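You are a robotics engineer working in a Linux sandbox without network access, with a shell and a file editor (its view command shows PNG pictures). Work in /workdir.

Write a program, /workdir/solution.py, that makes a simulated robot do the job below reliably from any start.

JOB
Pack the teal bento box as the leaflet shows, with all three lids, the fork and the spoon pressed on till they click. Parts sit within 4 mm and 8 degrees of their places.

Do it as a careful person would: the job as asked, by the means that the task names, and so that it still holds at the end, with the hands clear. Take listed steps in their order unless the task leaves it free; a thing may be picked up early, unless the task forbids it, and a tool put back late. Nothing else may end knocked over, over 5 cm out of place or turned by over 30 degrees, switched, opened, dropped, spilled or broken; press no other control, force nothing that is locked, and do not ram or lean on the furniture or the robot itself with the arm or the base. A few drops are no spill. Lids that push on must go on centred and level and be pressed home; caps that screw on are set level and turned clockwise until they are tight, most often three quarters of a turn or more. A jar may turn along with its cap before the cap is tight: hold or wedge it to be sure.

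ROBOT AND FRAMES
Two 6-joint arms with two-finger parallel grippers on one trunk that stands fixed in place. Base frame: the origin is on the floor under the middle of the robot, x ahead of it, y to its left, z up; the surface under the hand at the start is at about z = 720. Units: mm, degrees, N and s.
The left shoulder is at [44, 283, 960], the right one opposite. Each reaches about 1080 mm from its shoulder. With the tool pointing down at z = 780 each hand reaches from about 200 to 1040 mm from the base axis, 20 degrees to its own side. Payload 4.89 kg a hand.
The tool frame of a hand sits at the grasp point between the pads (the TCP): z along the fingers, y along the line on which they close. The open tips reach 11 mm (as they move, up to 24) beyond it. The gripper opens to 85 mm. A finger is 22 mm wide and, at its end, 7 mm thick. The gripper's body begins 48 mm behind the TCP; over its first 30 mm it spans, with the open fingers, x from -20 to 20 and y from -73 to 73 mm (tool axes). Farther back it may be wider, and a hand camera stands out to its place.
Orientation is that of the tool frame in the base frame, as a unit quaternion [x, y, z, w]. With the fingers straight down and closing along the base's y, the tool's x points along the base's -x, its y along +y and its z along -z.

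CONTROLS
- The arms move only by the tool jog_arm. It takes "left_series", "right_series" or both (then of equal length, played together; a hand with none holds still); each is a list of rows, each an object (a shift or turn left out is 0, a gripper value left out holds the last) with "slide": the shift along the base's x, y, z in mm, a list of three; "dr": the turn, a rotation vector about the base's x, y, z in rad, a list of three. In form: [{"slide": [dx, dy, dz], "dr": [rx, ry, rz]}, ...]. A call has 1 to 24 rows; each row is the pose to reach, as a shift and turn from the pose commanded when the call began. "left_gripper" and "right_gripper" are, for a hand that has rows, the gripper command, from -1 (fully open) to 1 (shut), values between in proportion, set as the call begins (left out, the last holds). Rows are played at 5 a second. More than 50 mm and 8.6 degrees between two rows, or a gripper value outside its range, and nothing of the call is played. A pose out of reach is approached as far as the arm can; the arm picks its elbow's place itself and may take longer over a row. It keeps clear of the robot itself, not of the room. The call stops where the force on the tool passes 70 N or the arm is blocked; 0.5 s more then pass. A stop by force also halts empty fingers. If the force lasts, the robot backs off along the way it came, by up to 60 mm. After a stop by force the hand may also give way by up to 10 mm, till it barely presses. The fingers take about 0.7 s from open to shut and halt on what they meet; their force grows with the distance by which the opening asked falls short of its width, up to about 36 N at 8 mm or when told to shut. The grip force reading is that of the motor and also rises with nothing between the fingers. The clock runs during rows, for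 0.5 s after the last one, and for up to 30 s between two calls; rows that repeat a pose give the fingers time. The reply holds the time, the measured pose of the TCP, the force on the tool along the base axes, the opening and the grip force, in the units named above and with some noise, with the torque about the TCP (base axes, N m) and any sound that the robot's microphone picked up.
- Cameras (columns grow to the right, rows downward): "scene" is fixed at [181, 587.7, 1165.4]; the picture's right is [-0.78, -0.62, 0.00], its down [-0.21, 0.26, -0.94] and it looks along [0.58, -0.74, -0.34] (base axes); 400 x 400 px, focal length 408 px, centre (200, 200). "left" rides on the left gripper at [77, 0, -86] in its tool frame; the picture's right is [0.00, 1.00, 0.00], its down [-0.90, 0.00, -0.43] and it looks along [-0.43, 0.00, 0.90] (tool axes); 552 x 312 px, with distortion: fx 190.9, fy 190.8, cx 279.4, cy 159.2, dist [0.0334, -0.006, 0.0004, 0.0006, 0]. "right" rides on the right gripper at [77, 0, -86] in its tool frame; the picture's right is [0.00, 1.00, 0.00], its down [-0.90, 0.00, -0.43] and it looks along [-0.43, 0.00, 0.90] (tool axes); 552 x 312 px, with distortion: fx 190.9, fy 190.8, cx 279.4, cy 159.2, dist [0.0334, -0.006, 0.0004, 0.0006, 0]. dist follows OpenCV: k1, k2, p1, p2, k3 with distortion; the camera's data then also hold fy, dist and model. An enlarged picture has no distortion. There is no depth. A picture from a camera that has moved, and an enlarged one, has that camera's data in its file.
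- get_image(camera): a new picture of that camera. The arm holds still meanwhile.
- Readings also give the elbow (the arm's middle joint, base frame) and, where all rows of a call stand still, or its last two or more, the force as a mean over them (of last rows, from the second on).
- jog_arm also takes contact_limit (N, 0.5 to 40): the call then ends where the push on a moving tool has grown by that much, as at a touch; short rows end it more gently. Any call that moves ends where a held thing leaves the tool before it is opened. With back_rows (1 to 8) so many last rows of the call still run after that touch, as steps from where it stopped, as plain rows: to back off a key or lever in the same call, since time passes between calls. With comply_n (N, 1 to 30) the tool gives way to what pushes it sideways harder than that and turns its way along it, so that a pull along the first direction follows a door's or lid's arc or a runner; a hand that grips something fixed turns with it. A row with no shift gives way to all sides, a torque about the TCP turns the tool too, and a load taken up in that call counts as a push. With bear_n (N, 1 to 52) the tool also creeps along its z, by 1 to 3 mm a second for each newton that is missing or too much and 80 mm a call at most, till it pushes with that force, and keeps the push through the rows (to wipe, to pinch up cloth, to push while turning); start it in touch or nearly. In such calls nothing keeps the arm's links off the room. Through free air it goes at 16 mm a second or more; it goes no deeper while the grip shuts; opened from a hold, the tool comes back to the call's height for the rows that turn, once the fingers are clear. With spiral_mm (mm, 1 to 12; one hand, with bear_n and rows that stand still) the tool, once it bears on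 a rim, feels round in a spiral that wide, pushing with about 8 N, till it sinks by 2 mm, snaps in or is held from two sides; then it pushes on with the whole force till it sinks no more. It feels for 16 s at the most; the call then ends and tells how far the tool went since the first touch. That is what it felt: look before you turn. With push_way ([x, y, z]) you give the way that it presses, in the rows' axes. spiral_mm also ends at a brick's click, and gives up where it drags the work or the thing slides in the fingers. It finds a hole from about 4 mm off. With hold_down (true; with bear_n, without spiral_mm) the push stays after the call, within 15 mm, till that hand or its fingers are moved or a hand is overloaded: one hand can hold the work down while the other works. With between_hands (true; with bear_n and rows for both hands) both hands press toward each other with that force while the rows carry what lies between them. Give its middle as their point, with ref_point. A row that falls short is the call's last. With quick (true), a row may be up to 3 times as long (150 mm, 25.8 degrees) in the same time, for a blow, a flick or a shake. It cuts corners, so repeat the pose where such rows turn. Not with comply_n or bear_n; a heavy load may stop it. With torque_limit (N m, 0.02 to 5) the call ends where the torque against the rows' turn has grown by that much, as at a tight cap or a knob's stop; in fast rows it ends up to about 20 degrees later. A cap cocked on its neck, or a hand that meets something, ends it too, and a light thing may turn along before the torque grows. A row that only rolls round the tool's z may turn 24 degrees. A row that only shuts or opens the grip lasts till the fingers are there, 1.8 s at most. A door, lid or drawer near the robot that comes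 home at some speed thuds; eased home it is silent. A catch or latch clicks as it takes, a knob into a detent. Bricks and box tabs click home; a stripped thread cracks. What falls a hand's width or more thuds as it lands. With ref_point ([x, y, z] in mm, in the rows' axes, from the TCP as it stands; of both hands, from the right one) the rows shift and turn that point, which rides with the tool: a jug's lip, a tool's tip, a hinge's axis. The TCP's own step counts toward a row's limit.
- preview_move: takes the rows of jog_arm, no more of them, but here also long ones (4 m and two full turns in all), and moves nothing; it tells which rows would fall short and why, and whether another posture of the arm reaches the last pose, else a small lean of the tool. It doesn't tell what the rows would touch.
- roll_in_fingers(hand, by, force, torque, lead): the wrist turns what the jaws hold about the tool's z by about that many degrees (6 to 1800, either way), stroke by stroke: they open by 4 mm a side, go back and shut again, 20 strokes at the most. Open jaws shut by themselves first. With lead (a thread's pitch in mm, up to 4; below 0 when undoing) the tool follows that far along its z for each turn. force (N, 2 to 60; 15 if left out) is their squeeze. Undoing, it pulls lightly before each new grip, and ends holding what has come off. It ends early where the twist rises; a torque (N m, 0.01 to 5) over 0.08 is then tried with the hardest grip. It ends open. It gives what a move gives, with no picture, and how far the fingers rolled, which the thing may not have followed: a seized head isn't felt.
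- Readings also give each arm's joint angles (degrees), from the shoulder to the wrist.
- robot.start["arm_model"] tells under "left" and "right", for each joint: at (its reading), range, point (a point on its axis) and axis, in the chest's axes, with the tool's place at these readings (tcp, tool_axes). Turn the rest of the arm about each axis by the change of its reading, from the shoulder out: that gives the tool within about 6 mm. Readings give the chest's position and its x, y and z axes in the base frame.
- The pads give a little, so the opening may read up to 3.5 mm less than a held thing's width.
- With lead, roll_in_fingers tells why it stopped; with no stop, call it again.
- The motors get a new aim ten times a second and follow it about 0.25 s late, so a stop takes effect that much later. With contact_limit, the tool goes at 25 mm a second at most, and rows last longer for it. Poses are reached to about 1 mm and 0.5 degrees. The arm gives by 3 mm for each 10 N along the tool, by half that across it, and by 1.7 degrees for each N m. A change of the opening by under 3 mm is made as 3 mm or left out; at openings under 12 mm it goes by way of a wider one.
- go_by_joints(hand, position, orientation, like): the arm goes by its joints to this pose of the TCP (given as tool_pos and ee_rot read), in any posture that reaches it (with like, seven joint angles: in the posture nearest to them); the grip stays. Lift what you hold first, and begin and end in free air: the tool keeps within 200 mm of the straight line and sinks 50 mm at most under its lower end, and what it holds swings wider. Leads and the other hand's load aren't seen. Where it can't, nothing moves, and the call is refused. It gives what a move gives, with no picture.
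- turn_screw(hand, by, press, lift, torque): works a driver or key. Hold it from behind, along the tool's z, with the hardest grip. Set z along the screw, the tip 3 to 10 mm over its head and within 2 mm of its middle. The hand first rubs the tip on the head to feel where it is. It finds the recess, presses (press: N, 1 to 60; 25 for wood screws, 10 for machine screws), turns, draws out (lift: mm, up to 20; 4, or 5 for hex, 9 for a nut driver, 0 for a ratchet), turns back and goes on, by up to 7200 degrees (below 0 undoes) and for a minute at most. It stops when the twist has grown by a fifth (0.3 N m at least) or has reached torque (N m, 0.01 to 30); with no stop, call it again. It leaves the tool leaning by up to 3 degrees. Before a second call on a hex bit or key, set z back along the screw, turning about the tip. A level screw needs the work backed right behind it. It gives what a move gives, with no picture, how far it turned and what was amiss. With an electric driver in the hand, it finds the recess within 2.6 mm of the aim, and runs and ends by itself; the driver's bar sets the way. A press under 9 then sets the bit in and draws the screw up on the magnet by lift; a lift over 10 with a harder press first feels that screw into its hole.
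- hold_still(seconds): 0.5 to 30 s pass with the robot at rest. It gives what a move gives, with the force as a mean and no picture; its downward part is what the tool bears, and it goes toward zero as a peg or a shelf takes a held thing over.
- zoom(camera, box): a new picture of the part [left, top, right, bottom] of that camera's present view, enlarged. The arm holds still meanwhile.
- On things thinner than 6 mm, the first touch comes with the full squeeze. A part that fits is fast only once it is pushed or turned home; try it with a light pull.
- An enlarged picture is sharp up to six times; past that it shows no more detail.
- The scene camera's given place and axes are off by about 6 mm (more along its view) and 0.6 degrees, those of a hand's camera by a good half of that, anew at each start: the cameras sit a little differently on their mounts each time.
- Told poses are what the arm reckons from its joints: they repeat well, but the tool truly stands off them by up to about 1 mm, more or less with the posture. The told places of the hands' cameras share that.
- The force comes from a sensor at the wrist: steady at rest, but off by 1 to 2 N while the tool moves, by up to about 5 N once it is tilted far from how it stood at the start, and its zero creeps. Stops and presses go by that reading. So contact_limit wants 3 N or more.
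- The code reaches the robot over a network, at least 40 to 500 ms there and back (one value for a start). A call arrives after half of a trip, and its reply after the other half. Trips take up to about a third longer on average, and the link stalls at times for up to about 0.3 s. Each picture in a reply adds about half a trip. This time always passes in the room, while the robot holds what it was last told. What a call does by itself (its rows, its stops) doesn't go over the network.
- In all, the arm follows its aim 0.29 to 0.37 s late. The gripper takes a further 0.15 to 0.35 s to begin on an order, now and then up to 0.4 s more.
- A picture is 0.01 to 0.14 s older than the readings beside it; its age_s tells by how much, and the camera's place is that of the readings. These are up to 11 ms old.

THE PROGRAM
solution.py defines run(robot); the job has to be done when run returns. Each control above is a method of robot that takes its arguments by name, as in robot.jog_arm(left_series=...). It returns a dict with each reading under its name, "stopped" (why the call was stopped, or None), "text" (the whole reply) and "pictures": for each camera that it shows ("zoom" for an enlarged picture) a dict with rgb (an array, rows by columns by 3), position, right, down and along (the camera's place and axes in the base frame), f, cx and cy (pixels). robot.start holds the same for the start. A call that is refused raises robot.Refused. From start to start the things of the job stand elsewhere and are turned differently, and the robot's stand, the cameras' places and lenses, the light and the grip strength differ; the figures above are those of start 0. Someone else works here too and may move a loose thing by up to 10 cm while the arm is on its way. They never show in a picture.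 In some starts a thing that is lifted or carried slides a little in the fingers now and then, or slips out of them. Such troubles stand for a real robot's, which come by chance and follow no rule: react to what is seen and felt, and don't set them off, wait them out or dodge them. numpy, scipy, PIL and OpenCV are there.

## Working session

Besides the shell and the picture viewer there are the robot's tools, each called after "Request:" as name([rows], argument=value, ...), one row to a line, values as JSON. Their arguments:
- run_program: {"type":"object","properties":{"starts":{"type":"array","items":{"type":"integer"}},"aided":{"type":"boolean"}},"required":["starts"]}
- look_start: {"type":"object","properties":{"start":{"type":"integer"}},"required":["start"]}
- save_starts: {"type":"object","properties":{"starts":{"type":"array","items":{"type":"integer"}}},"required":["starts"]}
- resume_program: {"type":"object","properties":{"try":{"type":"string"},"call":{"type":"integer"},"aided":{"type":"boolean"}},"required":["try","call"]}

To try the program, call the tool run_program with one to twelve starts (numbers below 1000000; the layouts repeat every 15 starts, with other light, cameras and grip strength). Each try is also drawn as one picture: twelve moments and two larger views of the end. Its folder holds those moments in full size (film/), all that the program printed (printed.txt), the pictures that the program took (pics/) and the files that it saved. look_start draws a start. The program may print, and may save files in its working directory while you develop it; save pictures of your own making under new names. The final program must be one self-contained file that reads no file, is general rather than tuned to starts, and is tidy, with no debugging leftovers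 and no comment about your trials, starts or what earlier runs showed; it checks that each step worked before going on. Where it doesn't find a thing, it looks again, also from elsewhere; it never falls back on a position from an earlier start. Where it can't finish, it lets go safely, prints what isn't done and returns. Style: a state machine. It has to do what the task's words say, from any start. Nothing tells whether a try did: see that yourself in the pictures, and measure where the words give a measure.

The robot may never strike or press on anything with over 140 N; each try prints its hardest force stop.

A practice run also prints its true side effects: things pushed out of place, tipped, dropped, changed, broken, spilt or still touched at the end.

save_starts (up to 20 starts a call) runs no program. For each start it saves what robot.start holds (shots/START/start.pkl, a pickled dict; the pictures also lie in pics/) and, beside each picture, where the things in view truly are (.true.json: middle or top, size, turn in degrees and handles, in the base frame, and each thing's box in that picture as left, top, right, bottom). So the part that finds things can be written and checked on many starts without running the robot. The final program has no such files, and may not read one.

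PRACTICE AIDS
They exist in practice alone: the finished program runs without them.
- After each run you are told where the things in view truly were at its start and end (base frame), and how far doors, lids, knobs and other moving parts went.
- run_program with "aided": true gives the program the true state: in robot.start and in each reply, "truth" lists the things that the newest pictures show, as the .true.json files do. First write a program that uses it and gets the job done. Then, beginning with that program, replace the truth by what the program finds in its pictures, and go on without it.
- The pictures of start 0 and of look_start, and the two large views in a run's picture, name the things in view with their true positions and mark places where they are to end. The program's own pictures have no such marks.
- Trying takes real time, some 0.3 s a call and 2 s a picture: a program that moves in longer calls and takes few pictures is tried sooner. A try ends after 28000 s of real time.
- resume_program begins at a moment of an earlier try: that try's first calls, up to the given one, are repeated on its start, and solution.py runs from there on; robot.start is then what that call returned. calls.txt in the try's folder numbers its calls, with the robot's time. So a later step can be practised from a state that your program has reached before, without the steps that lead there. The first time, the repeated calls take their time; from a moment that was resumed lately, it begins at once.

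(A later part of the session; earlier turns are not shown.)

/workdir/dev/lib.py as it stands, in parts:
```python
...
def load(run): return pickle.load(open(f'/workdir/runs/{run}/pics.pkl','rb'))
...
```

```bash
cd /workdir && ls -la . src dev runs && cat src/a_head.py
```

```text
.:
total 40
drwxr-xr-x  8 agent agent 4096 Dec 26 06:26 .
drwxr-xr-x 22 root  root  4096 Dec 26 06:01 ..
drwxr-xr-x  2 agent agent 4096 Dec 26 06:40 dev
drwxr-xr-x  2 agent agent 4096 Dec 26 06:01 pics
drwxr-xr-x 21 agent agent 4096 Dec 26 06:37 runs
drwxr-xr-x 17 agent agent 4096 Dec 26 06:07 shots
-rw-r--r--  1 agent agent 3252 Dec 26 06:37 solution.py
drwxr-xr-x  2 agent agent 4096 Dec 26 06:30 src
drwxr-xr-x  3 agent agent 4096 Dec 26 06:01 start0

dev:
total 68
drwxr-xr-x 2 agent agent 4096 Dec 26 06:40 .
drwxr-xr-x 8 agent agent 4096 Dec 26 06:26 ..
-rw-r--r-- 1 agent agent 1822 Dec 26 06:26 colors.py
-rw-r--r-- 1 agent agent 1610 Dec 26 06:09 h0.py
-rw-r--r-- 1 agent agent 2792 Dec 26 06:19 h1.py
-rw-r--r-- 1 agent agent  483 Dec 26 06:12 leaf.py
-rw-r--r-- 1 agent agent 3412 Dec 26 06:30 lib.py
-rw-r--r-- 1 agent agent 1019 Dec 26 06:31 m1.py
-rw-r--r-- 1 agent agent 4960 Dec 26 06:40 m2.py
-rw-r--r-- 1 agent agent  692 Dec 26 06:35 m3.py
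-rw-r--r-- 1 agent agent 1820 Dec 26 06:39 m4.py
-rw-r--r-- 1 agent agent 5301 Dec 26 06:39 m5.py
-rw-r--r-- 1 agent agent 3085 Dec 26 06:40 m6.py
-rw-r--r-- 1 agent agent  521 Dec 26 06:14 mont.py
-rw-r--r-- 1 agent agent 1068 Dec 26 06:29 ortho.py

runs:
total 84
drwxr-xr-x 21 agent agent 4096 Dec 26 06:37 .
drwxr-xr-x  8 agent agent 4096 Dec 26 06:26 ..
drwxr-xr-x  3 agent agent 4096 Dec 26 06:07 002_start1
drwxr-xr-x  4 agent agent 4096 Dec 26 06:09 003_start1
drwxr-xr-x  4 agent agent 4096 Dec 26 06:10 004_start0
drwxr-xr-x  4 agent agent 4096 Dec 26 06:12 005_start0
drwxr-xr-x  4 agent agent 4096 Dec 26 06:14 006_start0
drwxr-xr-x  4 agent agent 4096 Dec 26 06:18 007_start0
drwxr-xr-x  4 agent agent 4096 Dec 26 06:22 008_start0
drwxr-xr-x  4 agent agent 4096 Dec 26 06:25 009_start0
drwxr-xr-x  4 agent agent 4096 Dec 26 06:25 009_start10
drwxr-xr-x  4 agent agent 4096 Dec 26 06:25 009_start13
drwxr-xr-x  4 agent agent 4096 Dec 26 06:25 009_start3
drwxr-xr-x  4 agent agent 4096 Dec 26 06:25 009_start6
drwxr-xr-x  4 agent agent 4096 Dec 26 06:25 009_start9
drwxr-xr-x  4 agent agent 4096 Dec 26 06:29 010_start0
drwxr-xr-x  4 agent agent 4096 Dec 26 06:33 011_start0
drwxr-xr-x  4 agent agent 4096 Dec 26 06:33 011_start14
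drwxr-xr-x  4 agent agent 4096 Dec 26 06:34 011_start2
drwxr-xr-x  4 agent agent 4096 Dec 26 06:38 012_start0
drwxr-xr-x  4 agent agent 4096 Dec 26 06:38 012_start14

src:
total 24
drwxr-xr-x 2 agent agent 4096 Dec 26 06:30 .
drwxr-xr-x 8 agent agent 4096 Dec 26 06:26 ..
-rw-r--r-- 1 agent agent 2947 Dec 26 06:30 a_head.py
-rw-r--r-- 1 agent agent 8916 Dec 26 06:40 c_vision.py
"""Packs the teal bento box as its leaflet shows.

The program is a state machine (class Packer). Parts are found by colour and measured by fitting
their outlines in the hand cameras' pictures. Lengths are in mm, angles in degrees.
"""
import math
from dataclasses import dataclass

import cv2
import numpy as np
from scipy import ndimage
from scipy.spatial.transform import Rotation

# ---------------------------------------------------------------------------------------------
# Poses: 4 x 4 matrices
# ---------------------------------------------------------------------------------------------

UP = np.array([0.0, 0.0, 1.0])


def unit(vector):
    return vector / (np.linalg.norm(vector) + 1e-12)


def pose_of(position=(0, 0, 0), rotation=np.eye(3)):
    pose = np.eye(4)
    pose[:3, :3], pose[:3, 3] = rotation, position
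    return pose


def shift(x=0.0, y=0.0, z=0.0):
    return pose_of((x, y, z))


def spin(vector):
    """The rotation matrix of a rotation vector in radians."""
    return cv2.Rodrigues(np.array(vector, float))[0]


def turn(axis, degrees):
    return pose_of(rotation=spin(np.eye(3)["xyz".index(axis)] * math.radians(degrees)))


def inverse(pose):
    return pose_of(-pose[:3, :3].T @ pose[:3, 3], pose[:3, :3].T)


def apply(pose, points):
    return np.asarray(points, float) @ pose[:3, :3].T + pose[:3, 3]


def nudged(pose, step):
    """The pose shifted by step[:3] and turned about its own origin by step[3:] (radians)."""
    return pose_of(pose[:3, 3] + step[:3], spin(step[3:6]) @ pose[:3, :3])


def turn_between(start, end):
    return Rotation.from_matrix(end[:3, :3] @ start[:3, :3].T).as_rotvec()


def angle_between(a, b):
    return math.degrees(math.acos(np.clip(unit(a) @ unit(b), -1, 1)))


def distance(a, b):
    return float(np.linalg.norm(a[:3, 3] - b[:3, 3]))


def heading(pose):
    return math.degrees(math.atan2(pose[1, 0], pose[0, 0]))


def lean(pose):
    return angle_between(pose[:3, 2], UP)


def frame_along(position, axis):
    """A pose whose z lies along the axis, reached from upright by the shortest turn."""
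    return pose_of(position, spin(unit(np.cross(UP, axis)) * math.radians(angle_between(UP, axis))))


def circle(radius, z, count=48):
    angles = np.linspace(0, 2 * math.pi, count, endpoint=False)
    return np.column_stack([radius * np.cos(angles), radius * np.sin(angles), np.full(count, float(z))])


def turned_body(*profile):
    return np.vstack([circle(radius, z) for radius, z in profile])


def block(xs, ys, zs):
    return np.array([(x, y, z) for x in xs for y in ys for z in zs], float)


def rounded_block(xs, ys, zs, radius):
    """Points on the surface of a block with rounded edges."""
    ways = block((-1, 0, 1), (-1, 0, 1), (-1, 0, 1))
    ways = np.array([unit(way) for way in ways if way.any()])
    core = block(*[(low + radius, high - radius) for low, high in (xs, ys, zs)])
    return (core[:, None] + radius * ways).reshape(-1, 3)
```

```bash
cd /workdir && cat src/c_vision.py && cat dev/lib.py && cat dev/h1.py
```

```text
# ---------------------------------------------------------------------------------------------
# Pictures
# ---------------------------------------------------------------------------------------------

# Hue from and to, least and greatest saturation.
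COLOURS = {
    "teal": (172, 199, 0.30, 1.1), "blue": (203, 228, 0.32, 1.1), "purple": (240, 285, 0.20, 1.1),
    "pink": (322, 349, 0.22, 1.1), "red": (352, 368, 0.33, 1.1), "pepper": (9, 20, 0.33, 1.1),
    "orange": (19, 33, 0.50, 1.1), "yellow": (34, 58, 0.55, 1.1), "tofu": (50, 72, 0.12, 0.42),
    "lime": (68, 93, 0.40, 1.1), "green": (94, 140, 0.28, 1.1), "warm": (-5, 125, 0.17, 1.1),
}


def ramp(value, middle, width):
    return np.clip((value - middle) / width + 0.5, 0, 1)


class View:
    """One picture with its camera's pose; `mount` corrects that pose in the camera's own axes."""

    def __init__(self, picture, mount, white=np.ones(3), hidden_by=()):
        axes = np.column_stack([picture["right"], picture["down"], picture["along"]])
        self.told = pose_of(picture["position"], Rotation.from_matrix(axes).as_matrix())
        self.focal = float(picture["f"])
        self.centre = np.array([picture["cx"], picture["cy"]]) - 0.5
        self.rgb = (np.asarray(picture["rgb"]) / (255.0 * white)).astype(np.float32)
        self.smooth = cv2.GaussianBlur(self.rgb, (0, 0), 0.8)
        self.hsv = cv2.cvtColor(self.smooth, cv2.COLOR_RGB2HSV)
        self.masks = {}
        self.set_mount(mount)
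        self.clear = np.ones(self.rgb.shape[:2], np.float32)
        for points in hidden_by:
            self.hide(points)

    def set_mount(self, mount):
        self.pose = self.told @ nudged(np.eye(4), mount)
        self.eye = self.pose[:3, 3]

    def depth(self, points):
        return (points - self.eye) @ self.pose[:3, 2]

    def project(self, points):
        local = (points - self.eye) @ self.pose[:3, :3]
        return local[..., :2] / np.maximum(local[..., 2:], 5.0) * self.focal + self.centre

    def on_level(self, pixels, z):
        flat = (np.atleast_2d(pixels) - self.centre) / self.focal
        rays = np.column_stack([flat, np.ones(len(flat))]) @ self.pose[:3, :3].T
        return self.eye + rays * (z - self.eye[2]) / np.minimum(rays[:, 2:], -1e-3)

    def cover(self, points):
        """The mask of the pixels that a convex body covers."""
        mask = np.zeros(self.rgb.shape[:2], np.uint8)
        cv2.fillConvexPoly(mask, cv2.convexHull(np.round(self.project(points)).astype(np.int32)), 1)
        return mask > 0

    def hide(self, points):
        self.clear[self.cover(points)] = 0

    def mask(self, *colours):
        """How much, from 0 to 1, each pixel is of one of the colours."""
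        if colours not in self.masks:
            hue, saturation, value = cv2.split(self.hsv)
            shares = []
            for low, high, least, most in (COLOURS[colour] for colour in colours):
                off = np.abs((hue - (low + high) / 2 + 180) % 360 - 180)
                shares.append(ramp(-off, (low - high) / 2, 3) * ramp(saturation, least, least / 2)
                              * ramp(-saturation, -most, 0.1))
            self.masks[colours] = np.minimum(sum(shares), 1) * ramp(value, 0.1, 0.06)
        return self.masks[colours]

    @staticmethod
    def sample(image, pixels):
        grid = pixels.astype(np.float32).reshape(len(pixels), -1, 2)
        values = cv2.remap(image, grid[..., 0], grid[..., 1], cv2.INTER_LINEAR)
        return values.reshape(pixels.shape[:-1] + image.shape[2:])


def white_of(rgb):
    """The colour cast of a picture, from its bright and nearly grey pixels."""
    pixels = np.asarray(rgb, float).reshape(-1, 3)
    high, low = pixels.max(axis=1), pixels.min(axis=1)
    grey = pixels[(high - low < 0.28 * high) & (high > 100) & (high < 250)]
    return np.median(grey / grey.mean(axis=1, keepdims=True), axis=0) if len(grey) > 500 else np.ones(3)


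# ---------------------------------------------------------------------------------------------
# Fitting outlines
# ---------------------------------------------------------------------------------------------

@dataclass
class Outline:
    """How a thing looks: convex bodies that stand out by colour, and loops drawn on its top.

    `shade` is how much a change of brightness counts as an edge, beside a change of colour.
    """
    colours: tuple
    bodies: list
    loops: tuple = ()
    shade: float = 0.1


def walk(points, pixels, step):
    """Evenly spaced points along a closed convex loop, and their outward normals in the picture."""
    closed = np.vstack([pixels, pixels[:1]])
    edges = np.diff(closed, axis=0)
    lengths = np.linalg.norm(edges, axis=1) + 1e-9
    ends = np.concatenate([[0], np.cumsum(lengths)])
    along = np.arange(step / 2, ends[-1], max(step, ends[-1] / 400))
    index = np.searchsorted(ends, along, side="right") - 1
    share = ((along - ends[index]) / lengths[index])[:, None]
    spots = points[index] * (1 - share) + points[(index + 1) % len(points)] * share
    normals = edges[index][:, ::-1] * (1, -1) / lengths[index, None]
    outward = np.sign(np.sum(normals * (pixels[index] - pixels.mean(axis=0)), axis=1))
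    return spots, normals * outward[:, None]


def outline_points(outline, pose, view):
    """The outline's points in the thing's own frame, their normals, and which are silhouette."""
    hulls = []
    for body in outline.bodies:
        pixels = view.project(apply(pose, body)).astype(np.float32)
        order = cv2.convexHull(pixels, returnPoints=False)[:, 0]
        hulls.append((body[order], pixels[order]))
    found = []
    for number, (points, pixels) in enumerate(hulls):
        spots, normals = walk(points, pixels, 4.0)
        free = np.ones(len(spots), bool)
        for _, other in hulls[:number] + hulls[number + 1:]:
            free &= np.array([cv2.pointPolygonTest(other, tuple(pixel), True) < -2
                              for pixel in view.project(apply(pose, spots))], bool)
        found.append((spots[free], normals[free], np.ones(free.sum(), bool)))
    for loop in outline.loops:
        spots, normals = walk(loop, view.project(apply(pose, loop)), 4.0)
        found.append((spots, normals, np.zeros(len(spots), bool)))
    return [np.concatenate(column) for column in zip(*found)]


def find_edges(outline, pose, view, reach):
    """Seeks the true edge up to `reach` mm beside each outline point that is in plain view."""
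    spots, normals, silhouette = outline_points(outline, pose, view)
    world = apply(pose, spots)
    pixels, scale = view.project(world), view.focal / np.maximum(view.depth(world), 5.0)
    if len(spots) == 0:
        return None
    span = float(np.clip(reach * np.median(scale), 2.0, 60.0))
    offsets = np.arange(-math.ceil(span) - 3, math.ceil(span) + 3.1, 0.5)
    lines = pixels[:, None] + offsets[:, None] * normals[:, None]
    clear = view.sample(view.clear, lines) > 0.99
    inside = view.sample(view.mask(*outline.colours), lines)
    colour = view.sample(view.smooth, lines)
    colour -= (1 - outline.shade) * colour.mean(axis=2, keepdims=True)
    slope = np.linalg.norm(colour[:, 7:-5] - colour[:, 5:-7], axis=2)
    gate = inside[:, :-12] * (1 - inside[:, 12:] * silhouette[:, None]) * clear[:, :-12] * clear[:, 12:]
    offsets = offsets[6:-6]
    score = np.minimum(slope, 0.02 + 0.2 * slope) * gate * (1 - 0.5 * (offsets / (span + 1)) ** 2)
    best = np.argmax(score, axis=1)
    rows = np.arange(len(best))
    near = np.abs(offsets - offsets[best, None]) <= 1.5
    peak = np.maximum(slope - 0.6 * (slope * near).max(axis=1, keepdims=True), 0) * near + 1e-9 * near
    offset = (peak * offsets).sum(axis=1) / peak.sum(axis=1)
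    seen = clear[:, len(clear[0]) // 2]
    good = seen & (score[rows, best] > 0.006)
    return {"spots": spots[good], "normals": normals[good], "scale": scale[good], "seen": int(seen.sum()),
            "pixels": (pixels + offset[:, None] * normals)[good], "all": len(spots)}


def edge_errors(edges, pose, view):
    """How far, in mm, the outline lies outside the edges that were found."""
    gaps = view.project(apply(pose, edges["spots"])) - edges["pixels"]
    return np.sum(gaps * edges["normals"], axis=1) / edges["scale"]


def solve(errors, start, spread, tolerance, prior=None):
    """Robust least squares; `spread` tells how far each value is expected to lie from the prior."""
    values = np.array(start, float)
    prior = np.zeros(len(values)) if prior is None else prior
    for _ in range(3):
        now = errors(values)
        slopes = np.column_stack([(errors(values + 1e-4 * way) - now) / 1e-4 for way in np.eye(len(values))])
        weights = 1 / (1 + (now / tolerance) ** 2) ** 2
        normal = slopes.T @ (slopes * weights[:, None]) + np.diag(1 / spread ** 2)
        values -= np.linalg.solve(normal, slopes.T @ (weights * now) + (values - prior) / spread ** 2)
    return values

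import pickle,sys,numpy as np,cv2
np.set_printoptions(precision=2,suppress=True,linewidth=160)
import glob
for _f in sorted(glob.glob('/workdir/src/[a-y]_*.py')): exec(compile(open(_f).read(),_f,'exec'))
def load(run): return pickle.load(open(f'/workdir/runs/{run}/pics.pkl','rb'))
def draw(view,outline,pose,reach=2,s=1):
    im=(np.clip(view.rgb,0,1)*255).astype('u1')[...,::-1].copy()
    im[view.clear<1]=im[view.clear<1]//2+np.array([60,0,60],'u1')
    im=cv2.resize(im,None,fx=s,fy=s)
    sp,_,_=outline_points(outline,pose,view)
    for u in view.project(apply(pose,sp)): cv2.circle(im,tuple(int(round((a+.5)*s-.5)) for a in u),0,(255,255,255),1+(s>1))
    e=find_edges(outline,pose,view,reach)
    for u in e['pixels']: cv2.circle(im,tuple(int(round((a+.5)*s-.5)) for a in u),0,(0,0,0),1)
    return im
def grid(ims,n,out='/tmp/m.png'):
    H=max(i.shape[0] for i in ims);W=max(i.shape[1] for i in ims)
    o=np.zeros((H*((len(ims)+n-1)//n),W*n,3),np.uint8)
    for k,i in enumerate(ims): o[k//n*H:k//n*H+i.shape[0],k%n*W:k%n*W+i.shape[1]]=i
    cv2.imwrite(out,o)
def mortho(view,pose,xr,yr,s=4,grid=10):
    import ortho
    p=dict(position=view.eye,right=view.pose[:3,0],down=view.pose[:3,1],along=view.pose[:3,2],f=view.focal,cx=view.centre[0]+.5,cy=view.centre[1]+.5,rgb=(np.clip(view.rgb,0,1)*255).astype('u1'))
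    return ortho.ortho(p,pose[:3,3],pose[:3,0],pose[:3,1],xr,yr,s,grid)
def shapefit(mk,shape0,sspread,pose0,pspread,views,mount=None,reaches=(10,6,3,1.5,1,1),mspread=None):
    """fit shape params + pose (+ mount); outline points are re-linearised via the shape's numeric derivative"""
    ns=len(shape0); x=np.r_[np.zeros(6),shape0,mount if mount is not None else []]
    prior=np.r_[np.zeros(6),shape0,np.zeros(6) if mount is not None else []]
    sp=np.r_[pspread,sspread,([4,4,4,.01,.01,.01] if mspread is None else mspread) if mount is not None else []]
    for reach in reaches:
        if mount is not None:
            for v in views: v.set_mount(x[-6:])
        o=mk(*x[6:6+ns]); pose=nudged(pose0,x[:6])
        E=[find_edges(o,pose,v,reach) for v in views]
        V0=np.vstack(list(o.bodies)+list(o.loops)); D=[]
        for k in range(ns):
            y=x[6:6+ns].copy(); y[k]+=1e-3; o2=mk(*y); D.append((np.vstack(list(o2.bodies)+list(o2.loops))-V0)/1e-3)
        DE=[]
        for e in E:
            d=np.linalg.norm(e['spots'][:,None]-V0,axis=2)
            # on a segment between two vertices: find the pair
            W=np.zeros_like(d)
            for i in range(len(d)):
                c=np.argsort(d[i])[:min(len(V0),250)]; a=c[0]
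                u=V0[c]-V0[a]; L=np.linalg.norm(u,axis=1)+1e-9; t=np.clip(u@(e['spots'][i]-V0[a])/L**2,0,1)
                r=np.linalg.norm(V0[a]+t[:,None]*u-e['spots'][i],axis=1); j=np.argmin(r)
                W[i,a]+=1-t[j]; W[i,c[j]]+=t[j]
            DE.append(np.array([W@dk for dk in D]).reshape(ns,len(d),3))
        x0=x.copy()
        def err(x):
            out=[]
            for v,e,de in zip(views,E,DE):
                if mount is not None: v.set_mount(x[-6:])
                e2=dict(e); e2['spots']=e['spots']+np.tensordot(x[6:6+ns]-x0[6:6+ns],de,1)
                out.append(edge_errors(e2,nudged(pose0,x[:6]),v))
            return np.concatenate(out)
        x=solve(err,x,sp,reach/2,prior)
    r=err(x)
    return nudged(pose0,x[:6]),x[6:6+ns],x[6+ns:],(np.median(abs(r)),len(r),sum(e['seen'] for e in E))
import numpy as np, cv2, pickle, math
from scipy.spatial.transform import Rotation as Rot
DOWN=np.array([[-1.,0,0],[0,1,0],[0,0,-1]])
def Rz(d): return Rot.from_euler('z',d,degrees=True).as_matrix()
def Ry(d): return Rot.from_euler('y',d,degrees=True).as_matrix()
def Rx(d): return Rot.from_euler('x',d,degrees=True).as_matrix()
def unit(v): return v/np.linalg.norm(v)
def frame(h,p,z):
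    s=1 if h=='left' else -1
    W=p-241.7*z-np.array([60,420*s,960.])
    phi=math.atan2(W[1],W[0])+s*math.asin(134/math.hypot(W[0],W[1]))
    er=np.array([math.cos(phi),math.sin(phi),0]); el=np.array([-er[1],er[0],0])
    a=unit(np.cross(z,el))
    return s,W,phi,er,el,a
def ik(h,p,R):
    z=R[:,2]; s,W,phi,er,el,a=frame(h,np.array(p,float),z)
    J=W-100*a; r,zz=J@er,J[2]; D=math.hypot(r,zz)
    c=(D*D-425**2-392**2)/(2*425*392)
    e=math.acos(min(1,c)); q2=math.atan2(r,zz)-math.atan2(392*math.sin(e),425+392*math.cos(e))
    q4=q2+e+math.pi/2-math.atan2(a@er,a[2])
    q5=math.acos(np.clip(s*z@el,-1,1))
    b=np.cross(a,z); q6=s*math.atan2(-R[:,0]@b,-R[:,0]@a)
    return np.degrees([-s*phi,q2,e,q4,q5,q6]),817-D
def withroll(h,p,z,q6):
    s,W,phi,er,el,a=frame(h,p,z); t=math.radians(q6*s)
    x=-(math.cos(t)*a+math.sin(t)*np.cross(a,z))
    return np.stack([x,np.cross(z,x),z],1)
class X:
    def __init__(s,robot):
        s.r=robot; s.last=robot.start; s.n=0; s.pics={}
    def pose(s,h): return np.array(s.last[h+'_tool_pos']),Rot.from_quat(s.last[h+'_ee_rot']).as_matrix()
    def move(s,h,p,R,step=40,quiet=False,**kw):
        p=np.array(p,float)
        while True:
            p0,R0=s.pose(h)
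            q0,q1=ik(h,p0,R0)[0][5],ik(h,p,R)[0][5]
            d=p-p0; ang=np.degrees(math.acos(min(1,R0[:,2]@R[:,2])))
            n=max(1,int(math.ceil(max(np.linalg.norm(d)/step,(ang+abs(q1-q0)+np.linalg.norm(d)/10)/8))))
            rows=[]
            for i in range(1,min(n,24)+1):
                t=i/n; Ri=withroll(h,p0+d*t,unit(R0[:,2]*(1-t)+R[:,2]*t),q0+(q1-q0)*t)
                rows.append({'slide':list(d*t),'dr':list(Rot.from_matrix(Ri@R0.T).as_rotvec())})
            s.last=s.r.jog_arm(**{h+'_series':rows},**kw)
            if n<=24 or s.last['stopped']: break
        if not quiet: print(h,'->',np.round(p,1),np.round(s.pose(h)[0]-p,1),s.last['stopped'],s.last[h+'_contact_force'],s.last[h+'_grip_width'])
        return s.last
    def keep(s,name,pic):
        pic=dict(pic); pic['state']={k:v for k,v in s.last.items() if k!='pictures'}
        s.pics[name]=pic
        cv2.imwrite(name+'.png',np.asarray(pic['rgb'])[...,::-1])
        pickle.dump(s.pics,open('pics.pkl','wb'))
    def img(s,name,cam):
        s.keep(name,s.r.get_image(camera=cam)['pictures'][cam])
    def zoom(s,name,cam,box):
        s.keep(name,s.r.zoom(camera=cam,box=box)['pictures']['zoom'])
```

```bash
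cd /workdir && cat dev/m2.py && cat dev/ortho.py && cat dev/mont.py && cat solution.py | head -80
```

```text
import sys; sys.path.insert(0,'/workdir/dev')
from lib import *
from scipy.optimize import least_squares
def tool(p,h): s=p['state']; return pose_of(s[h+'_tool_pos'],Rotation.from_quat(s[h+'_ee_rot']).as_matrix())
def tip(w): return 24.1-53.5*(1-math.cos(math.asin((w/2-5)/57.15)))+0.2
def pad(w,sg,dy=0,t=7,hx=11,dz=0,rc=4):
    a=np.linspace(0,np.pi/2,5); z=tip(w)+dz
    prof=[(s*(hx-rc+rc*np.cos(k)),z-rc+rc*np.sin(k)) for s in(1,-1) for k in a]+[(hx,z-37),(-hx,z-37)]
    return np.array([(x,sg*y,zz) for x,zz in prof for y in(w/2+dy,w/2+dy+t)])
COLOURS['dark']=(0,1,0,1)
cams=[]
K,C=float(sys.argv[1]),float(sys.argv[2])
def set_mount(self,m):
    self.pose=self.told@nudged(np.eye(4),m[:6]); self.eye=self.pose[:3,3]; self.lens=m[6:] if len(m)>6 else np.zeros(4)
def project(self,points):
    local=(points-self.eye)@self.pose[:3,:3]; u=local[...,:2]/np.maximum(local[...,2:],5.)
    return (u*(1+self.lens[0]+self.lens[1]*np.array([0,1.]))+self.lens[2:4])*self.focal+self.centre
View.set_mount=set_mount; View.project=project

for s in (0,2,14):
    P=load(f'011_start{s}');T=pickle.load(open(f'runs/011_start{s}/truth.pkl','rb'))
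    f=[t for t in T if 'fork' in t['name']][0]['centre']
    for h in('right','left'):
        ks=[k for k in P if k[0]==h[0]]
        M=[inverse(tool(P[k],h))@View(P[k],np.zeros(6)).told for k in ks]
        Mm=pose_of(np.mean([m[:3,3] for m in M],0),Rotation.from_matrix([m[:3,:3] for m in M]).mean().as_matrix())
        if 0: print(s,h,Mm[:3,3],np.std([m[:3,3] for m in M],0),Rotation.from_matrix(Mm[:3,:3]).as_euler('xyz',True),[P[k]['state'][h+'_grip_width'] for k in ks])
        vs=[]
        for k in ks:
            v=View(P[k],np.zeros(6),white_of(P[ks[0]]['rgb'])); v.w=P[k]['state'][h+'_grip_width']; v.tool=v.told@inverse(pose_of([77,0,-86],Rotation.from_euler('xyz',[-25.5,0,90],True).as_matrix())); v.tool[:3,3]+=float(sys.argv[3])*(tool(P[k],h)[:3,3]-v.tool[:3,3]); v.told[:3,3]=apply(v.tool,[77,0,-86]); v.k=k; v.f0=v.focal
            hue,sa,va=cv2.split(v.hsv); v.masks[('dark',)]=ramp(-sa,-.33,.15)*ramp(-va,-.52,.1)
            v.masks[('dark',)]=np.maximum(v.masks[('dark',)],ramp(-va,-.13,.04))
            vs.append(v)
        cams.append(dict(vs=vs,c=np.array([f[0]+100,f[1]+275,729.]),m=np.zeros(10),b=np.zeros(4),name=(s,h)))
g0=np.array([80,115,45,0,7,11,0,4.,1.]); g=g0.copy()
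def boxo(g): return Outline(('teal',),[block((-g[0],g[0]),(-g[1],g[1]),(0,g[2]))])
def fo(g,w): return Outline(('dark',),[pad(w,1,*g[3:8]),pad(w,-1,*g[3:8])],shade=1)
def bpose(c,b): return shift(*(c['c']+b[:3]))@turn('z',b[3])
def hid(v,full):
    v.clear[:]=1
    for sg in(1,-1):
        z=tip(v.w); y=v.w/2
        v.hide(apply(v.tool,block((-9,9),(sg*(y+6),sg*(y+15)),(z-4,z-40))))
        v.hide(apply(v.tool,block((-19,19),(sg*(y-2),sg*(y+34)),(z-34,z-70))))
        if full: v.hide(apply(v.tool,block((-13,13),(sg*(y-2),sg*(y+9)),(z+2,z-40))))
def lin(mk,g,spots):
    V0=np.vstack(mk(g).bodies); W=np.zeros((len(spots),len(V0)))
    for i,s in enumerate(spots):
        a=np.argmin(np.linalg.norm(V0-s,axis=1)); u=V0-V0[a]; t=np.clip(u@(s-V0[a])/(np.sum(u*u,1)+1e-9),0,1)
        j=np.argmin(np.linalg.norm(V0[a]+t[:,None]*u-s,axis=1)); W[i,a]+=1-t[j]; W[i,j]+=t[j]
    return np.array([W@(np.vstack(mk(g+1e-3*e).bodies)-V0)/1e-3 for e in np.eye(len(g))])
for it,reach in enumerate((9,7,5,3,2,2,1.5,1.5,1)):
    for c in cams:
        c['E']=[]
        for v in c['vs']:
            v.set_mount(c['m']); hid(v,True); e=find_edges(boxo(g),bpose(c,c['b']),v,reach); e['D']=lin(boxo,g,e['spots'])
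            hid(v,False); e2=find_edges(fo(g,v.w),v.tool,v,reach); e2['D']=lin(lambda g:fo(g,v.w),g,e2['spots']); c['E'].append((e,e2))
    def err(x,parts=False):
        out=[];gg=x[:9]
        for i,c in enumerate(cams):
            m=x[9+14*i:19+14*i];b=x[19+14*i:23+14*i]
            for v,(e,e2) in zip(c['vs'],c['E']):
                v.set_mount(m)
                for ee,po in((e,bpose(c,b)),(e2,v.tool)):
                    q=dict(ee); q['spots']=ee['spots']+np.tensordot(gg-g,ee['D'],1); out.append(edge_errors(q,po,v))
        return out if parts else np.concatenate(out)
    x=np.r_[g,np.concatenate([np.r_[c['m'],c['b']] for c in cams])]
    sp=np.r_[np.array([3,3,3,1,1,1,2,2,.02])*(1 if it>2 else 1e-3),np.tile([5,5,5,.01,.01,.01,.02,K,C,C,10,10,.01,2],len(cams))]
    x=solve(err,x,sp,reach/2,np.r_[g0,np.zeros(len(x)-9)])
    R=err(x,True)
    g=x[:9].copy()
    for i,c in enumerate(cams): c['m']=x[9+14*i:19+14*i];c['b']=x[19+14*i:23+14*i]
print('g',g)
k=0
for c in cams:
    n=len(c['vs'])*2
    print(c['name'],c['m'][:3],np.degrees(c['m'][3:6]),c['m'][6:]*100,c['b'],' '.join('%.2f/%.2f'%(np.median(abs(R[k+j])) if len(R[k+j]) else 9,np.median(abs(R[k+j+1]))) for j in range(0,n,2))); k+=n
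c=cams[4]
grid([draw(v,fo(g,v.w),v.tool,1) for v in [c['vs'][-1],c['vs'][0],c['vs'][2],cams[5]['vs'][3]]],2)
pickle.dump({c['name']:(c['m'],c['b'],c['c']) for c in cams},open('/tmp/cal.pkl','wb'))
import numpy as np,cv2
def ortho(p,o,ex,ey,xr,yr,s=3,grid=10,mount=None):
    u,v=np.meshgrid(np.arange(xr[0],xr[1],1/s),np.arange(yr[0],yr[1],1/s))
    P=np.array(o)+u[...,None]*np.array(ex)+v[...,None]*np.array(ey)-p['position']
    z=P@p['along']
    im=cv2.remap(np.ascontiguousarray(p['rgb'][...,::-1]),(P@p['right']/z*p['f']+p['cx']-.5).astype('f4'),(P@p['down']/z*p['f']+p['cy']-.5).astype('f4'),cv2.INTER_CUBIC)
    if grid:
        ov=im.copy()
        for x in range(int(np.ceil(xr[0]/grid))*grid,int(xr[1]),grid):
            c=int(round((x-xr[0])*s)); ov[:,c]=(0,0,255) if x else (0,255,255)
            if x%(2*grid)==0: cv2.putText(im,str(x),(c-8,10),0,.35,(255,0,0),1);cv2.putText(ov,str(x),(c-8,10),0,.35,(255,0,0),1)
        for y in range(int(np.ceil(yr[0]/grid))*grid,int(yr[1]),grid):
            c=int(round((y-yr[0])*s)); ov[c,:]=(0,0,255) if y else (0,255,255)
            if y%(2*grid)==0: cv2.putText(im,str(y),(0,c+3),0,.35,(255,0,0),1);cv2.putText(ov,str(y),(0,c+3),0,.35,(255,0,0),1)
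        im=cv2.addWeighted(im,.7,ov,.3,0)
    return im
import sys,cv2,numpy as np
# usage: mont.py out ncols [rot] files...
out=sys.argv[1]; n=int(sys.argv[2]); fs=sys.argv[3:]
rot=False
if fs[0]=='rot': rot=True; fs=fs[1:]
ims=[cv2.imread(f) for f in fs]
H=max(i.shape[0] for i in ims);W=max(i.shape[1] for i in ims)
o=np.zeros((H*((len(ims)+n-1)//n),W*n,3),np.uint8)
for k,i in enumerate(ims):
    if rot: i=i[::-1,::-1].copy()
    cv2.putText(i,fs[k].split('/')[-1][:-4],(3,12),0,.45,(0,0,255),1)
    o[k//n*H:k//n*H+i.shape[0],k%n*W:k%n*W+i.shape[1]]=i
cv2.imwrite(out,o)
import numpy as np, cv2, pickle, math
from scipy.spatial.transform import Rotation as Rot
DOWN=np.array([[-1.,0,0],[0,1,0],[0,0,-1]])
def Rz(d): return Rot.from_euler('z',d,degrees=True).as_matrix()
def Ry(d): return Rot.from_euler('y',d,degrees=True).as_matrix()
def Rx(d): return Rot.from_euler('x',d,degrees=True).as_matrix()
def unit(v): return v/np.linalg.norm(v)
def frame(h,p,z):
    s=1 if h=='left' else -1
    W=p-241.7*z-np.array([60,420*s,960.])
    phi=math.atan2(W[1],W[0])+s*math.asin(134/math.hypot(W[0],W[1]))
    er=np.array([math.cos(phi),math.sin(phi),0]); el=np.array([-er[1],er[0],0])
    a=unit(np.cross(z,el))
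    return s,W,phi,er,el,a
def ik(h,p,R):
    z=R[:,2]; s,W,phi,er,el,a=frame(h,np.array(p,float),z)
    J=W-100*a; r,zz=J@er,J[2]; D=math.hypot(r,zz)
    c=(D*D-425**2-392**2)/(2*425*392)
    e=math.acos(min(1,c)); q2=math.atan2(r,zz)-math.atan2(392*math.sin(e),425+392*math.cos(e))
    q4=q2+e+math.pi/2-math.atan2(a@er,a[2])
    q5=math.acos(np.clip(s*z@el,-1,1))
    b=np.cross(a,z); q6=s*math.atan2(-R[:,0]@b,-R[:,0]@a)
    return np.degrees([-s*phi,q2,e,q4,q5,q6]),817-D
def withroll(h,p,z,q6):
    s,W,phi,er,el,a=frame(h,p,z); t=math.radians(q6*s)
    x=-(math.cos(t)*a+math.sin(t)*np.cross(a,z))
    return np.stack([x,np.cross(z,x),z],1)
class X:
    def __init__(s,robot):
        s.r=robot; s.last=robot.start; s.n=0; s.pics={}
    def pose(s,h): return np.array(s.last[h+'_tool_pos']),Rot.from_quat(s.last[h+'_ee_rot']).as_matrix()
    def move(s,h,p,R,step=40,quiet=False,**kw):
        p=np.array(p,float)
        while True:
            p0,R0=s.pose(h)
            q0,q1=ik(h,p0,R0)[0][5],ik(h,p,R)[0][5]
            d=p-p0; ang=np.degrees(math.acos(min(1,R0[:,2]@R[:,2])))
            n=max(1,int(math.ceil(max(np.linalg.norm(d)/step,(ang+abs(q1-q0)+np.linalg.norm(d)/10)/8))))
            rows=[]
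            for i in range(1,min(n,24)+1):
                t=i/n; Ri=withroll(h,p0+d*t,unit(R0[:,2]*(1-t)+R[:,2]*t),q0+(q1-q0)*t)
                rows.append({'slide':list(d*t),'dr':list(Rot.from_matrix(Ri@R0.T).as_rotvec())})
            s.last=s.r.jog_arm(**{h+'_series':rows},**kw)
            if n<=24 or s.last['stopped']: break
        if not quiet: print(h,'->',np.round(p,1),np.round(s.pose(h)[0]-p,1),s.last['stopped'],s.last[h+'_contact_force'],s.last[h+'_grip_width'])
        return s.last
    def keep(s,name,pic):
        pic=dict(pic); pic['state']={k:v for k,v in s.last.items() if k!='pictures'}
        s.pics[name]=pic
        cv2.imwrite(name+'.png',np.asarray(pic['rgb'])[...,::-1])
        pickle.dump(s.pics,open('pics.pkl','wb'))
    def img(s,name,cam):
        s.keep(name,s.r.get_image(camera=cam)['pictures'][cam])
    def zoom(s,name,cam,box):
        s.keep(name,s.r.zoom(camera=cam,box=box)['pictures']['zoom'])
def run(robot):
    x=X(robot)
    B=[120,30,440,212]
    for h,sg in(('right',-1),('left',1)):
        c=np.array([560,sg*200,1200.])
        for i,(yaw,tilt) in enumerate([(0,-45),(22,-45),(-22,-45),(0,-30),(0,-60),(15,-33),(-15,-57)]):
            R=Rz(yaw)@Ry(tilt)@DOWN
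            x.move(h,c-R@np.array([77,0,-86.]),R,quiet=True); x.last=robot.jog_arm(**{h+'_series':[{}]*2}); x.zoom(h[0]+'r%d'%i,h,B)
        x.move(h,[450,sg*400,1000],DOWN,quiet=True)
```

View /workdir/start0/pics/000_scene.png

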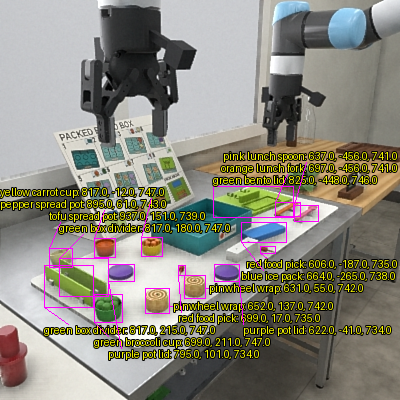

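```bash
cd /workdir && ls runs/008_start0 runs/006_start0 && python dev/mont.py /tmp/m.png 3 rot runs/008_start0/{b0,b1,b2,b3,b4,s0,s1,s2,r0}.png && python - <<'E'
import pickle
T=pickle.load(open('/workdir/runs/011_start0/truth.pkl','rb'))
for t in T: print(t)
E
```

```text
runs/006_start0:
a.png
b.png
box.png
c.png
calls.txt
div.png
div2.png
film
film.png
fork.png
lid.png
lid2.png
pics
pics.pkl
pots.png
printed.txt
solution.py
wr.png
z00.png
z01.png
z02.png
z10.png
z11.png
z12.png
z20.png
z21.png
z22.png

runs/008_start0:
b0.png
b1.png
b2.png
b3.png
b4.png
c0.png
c1.png
calls.txt
f0.png
f1.png
film
film.png
g0.png
g10.png
g13.png
g16.png
g20.png
g5.png
hf.png
hg.png
hs.png
l0.png
l1.png
l2.png
l3.png
p0.png
p1.png
pics
pics.pkl
printed.txt
r0.png
s0.png
s1.png
s2.png
solution.py
{'name': 'green box divider', 'centre': [817.0, 215.0, 747.0], 'size': [3.0, 150.0, 36.0], 'yaw': -90.0, 'tilt': 0, 'foot_top_z': [729.0, 765.0]}
{'name': 'green box divider', 'centre': [817.0, 180.0, 747.0], 'size': [3.0, 150.0, 36.0], 'yaw': -90.0, 'tilt': 0, 'foot_top_z': [729.0, 765.0]}
{'name': 'tofu spread pot', 'centre': [937.0, 151.0, 739.0], 'size': [47.0, 47.0, 28.0], 'yaw': 167.0, 'tilt': 17, 'foot_top_z': [718.0, 761.0]}
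{'name': 'pepper spread pot', 'centre': [895.0, 61.0, 743.0], 'size': [47.0, 47.0, 28.0], 'yaw': -179.0, 'tilt': 0, 'foot_top_z': [729.0, 757.0]}
{'name': 'green broccoli cup', 'centre': [699.0, 211.0, 747.0], 'size': [48.0, 48.0, 36.0], 'yaw': -168.0, 'tilt': 0, 'foot_top_z': [729.0, 765.0]}
{'name': 'yellow carrot cup', 'centre': [817.0, -12.0, 747.0], 'size': [48.0, 48.0, 36.0], 'yaw': -21.0, 'tilt': 0, 'foot_top_z': [729.0, 765.0]}
{'name': 'pinwheel wrap', 'centre': [652.0, 137.0, 742.0], 'size': [42.0, 42.0, 26.0], 'yaw': 86.0, 'tilt': 0, 'foot_top_z': [729.0, 755.0]}
{'name': 'red food pick', 'centre': [606.0, -187.0, 735.0], 'size': [13.0, 13.0, 35.0], 'yaw': 97.0, 'tilt': 88, 'foot_top_z': [728.0, 742.0]}
{'name': 'pinwheel wrap', 'centre': [631.0, 55.0, 742.0], 'size': [42.0, 42.0, 26.0], 'yaw': 63.0, 'tilt': 0, 'foot_top_z': [729.0, 755.0]}
{'name': 'red food pick', 'centre': [699.0, 17.0, 735.0], 'size': [13.0, 13.0, 35.0], 'yaw': 34.0, 'tilt': 88, 'foot_top_z': [728.0, 742.0]}
{'name': 'blue ice pack', 'centre': [664.0, -265.0, 738.0], 'size': [120.0, 46.0, 18.0], 'yaw': -104.0, 'tilt': 0, 'foot_top_z': [729.0, 747.0]}
{'name': 'purple pot lid', 'centre': [795.0, 101.0, 734.0], 'size': [54.0, 54.0, 10.0], 'yaw': -39.0, 'tilt': 0, 'foot_top_z': [729.0, 739.0]}
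{'name': 'purple pot lid', 'centre': [622.0, -41.0, 734.0], 'size': [54.0, 54.0, 10.0], 'yaw': -10.0, 'tilt': 0, 'foot_top_z': [729.0, 739.0]}
{'name': 'green bento lid', 'centre': [825.0, -448.0, 746.0], 'size': [236.0, 166.0, 35.0], 'yaw': 83.0, 'tilt': 0, 'foot_top_z': [729.0, 764.0]}
{'name': 'orange lunch fork', 'centre': [697.0, -456.0, 741.0], 'size': [126.0, 22.0, 9.0], 'yaw': -90.0, 'tilt': 0, 'foot_top_z': [737.0, 746.0]}
{'name': 'pink lunch spoon', 'centre': [637.0, -456.0, 741.0], 'size': [126.0, 26.0, 9.0], 'yaw': -90.0, 'tilt': 0, 'foot_top_z': [737.0, 746.0]}
```

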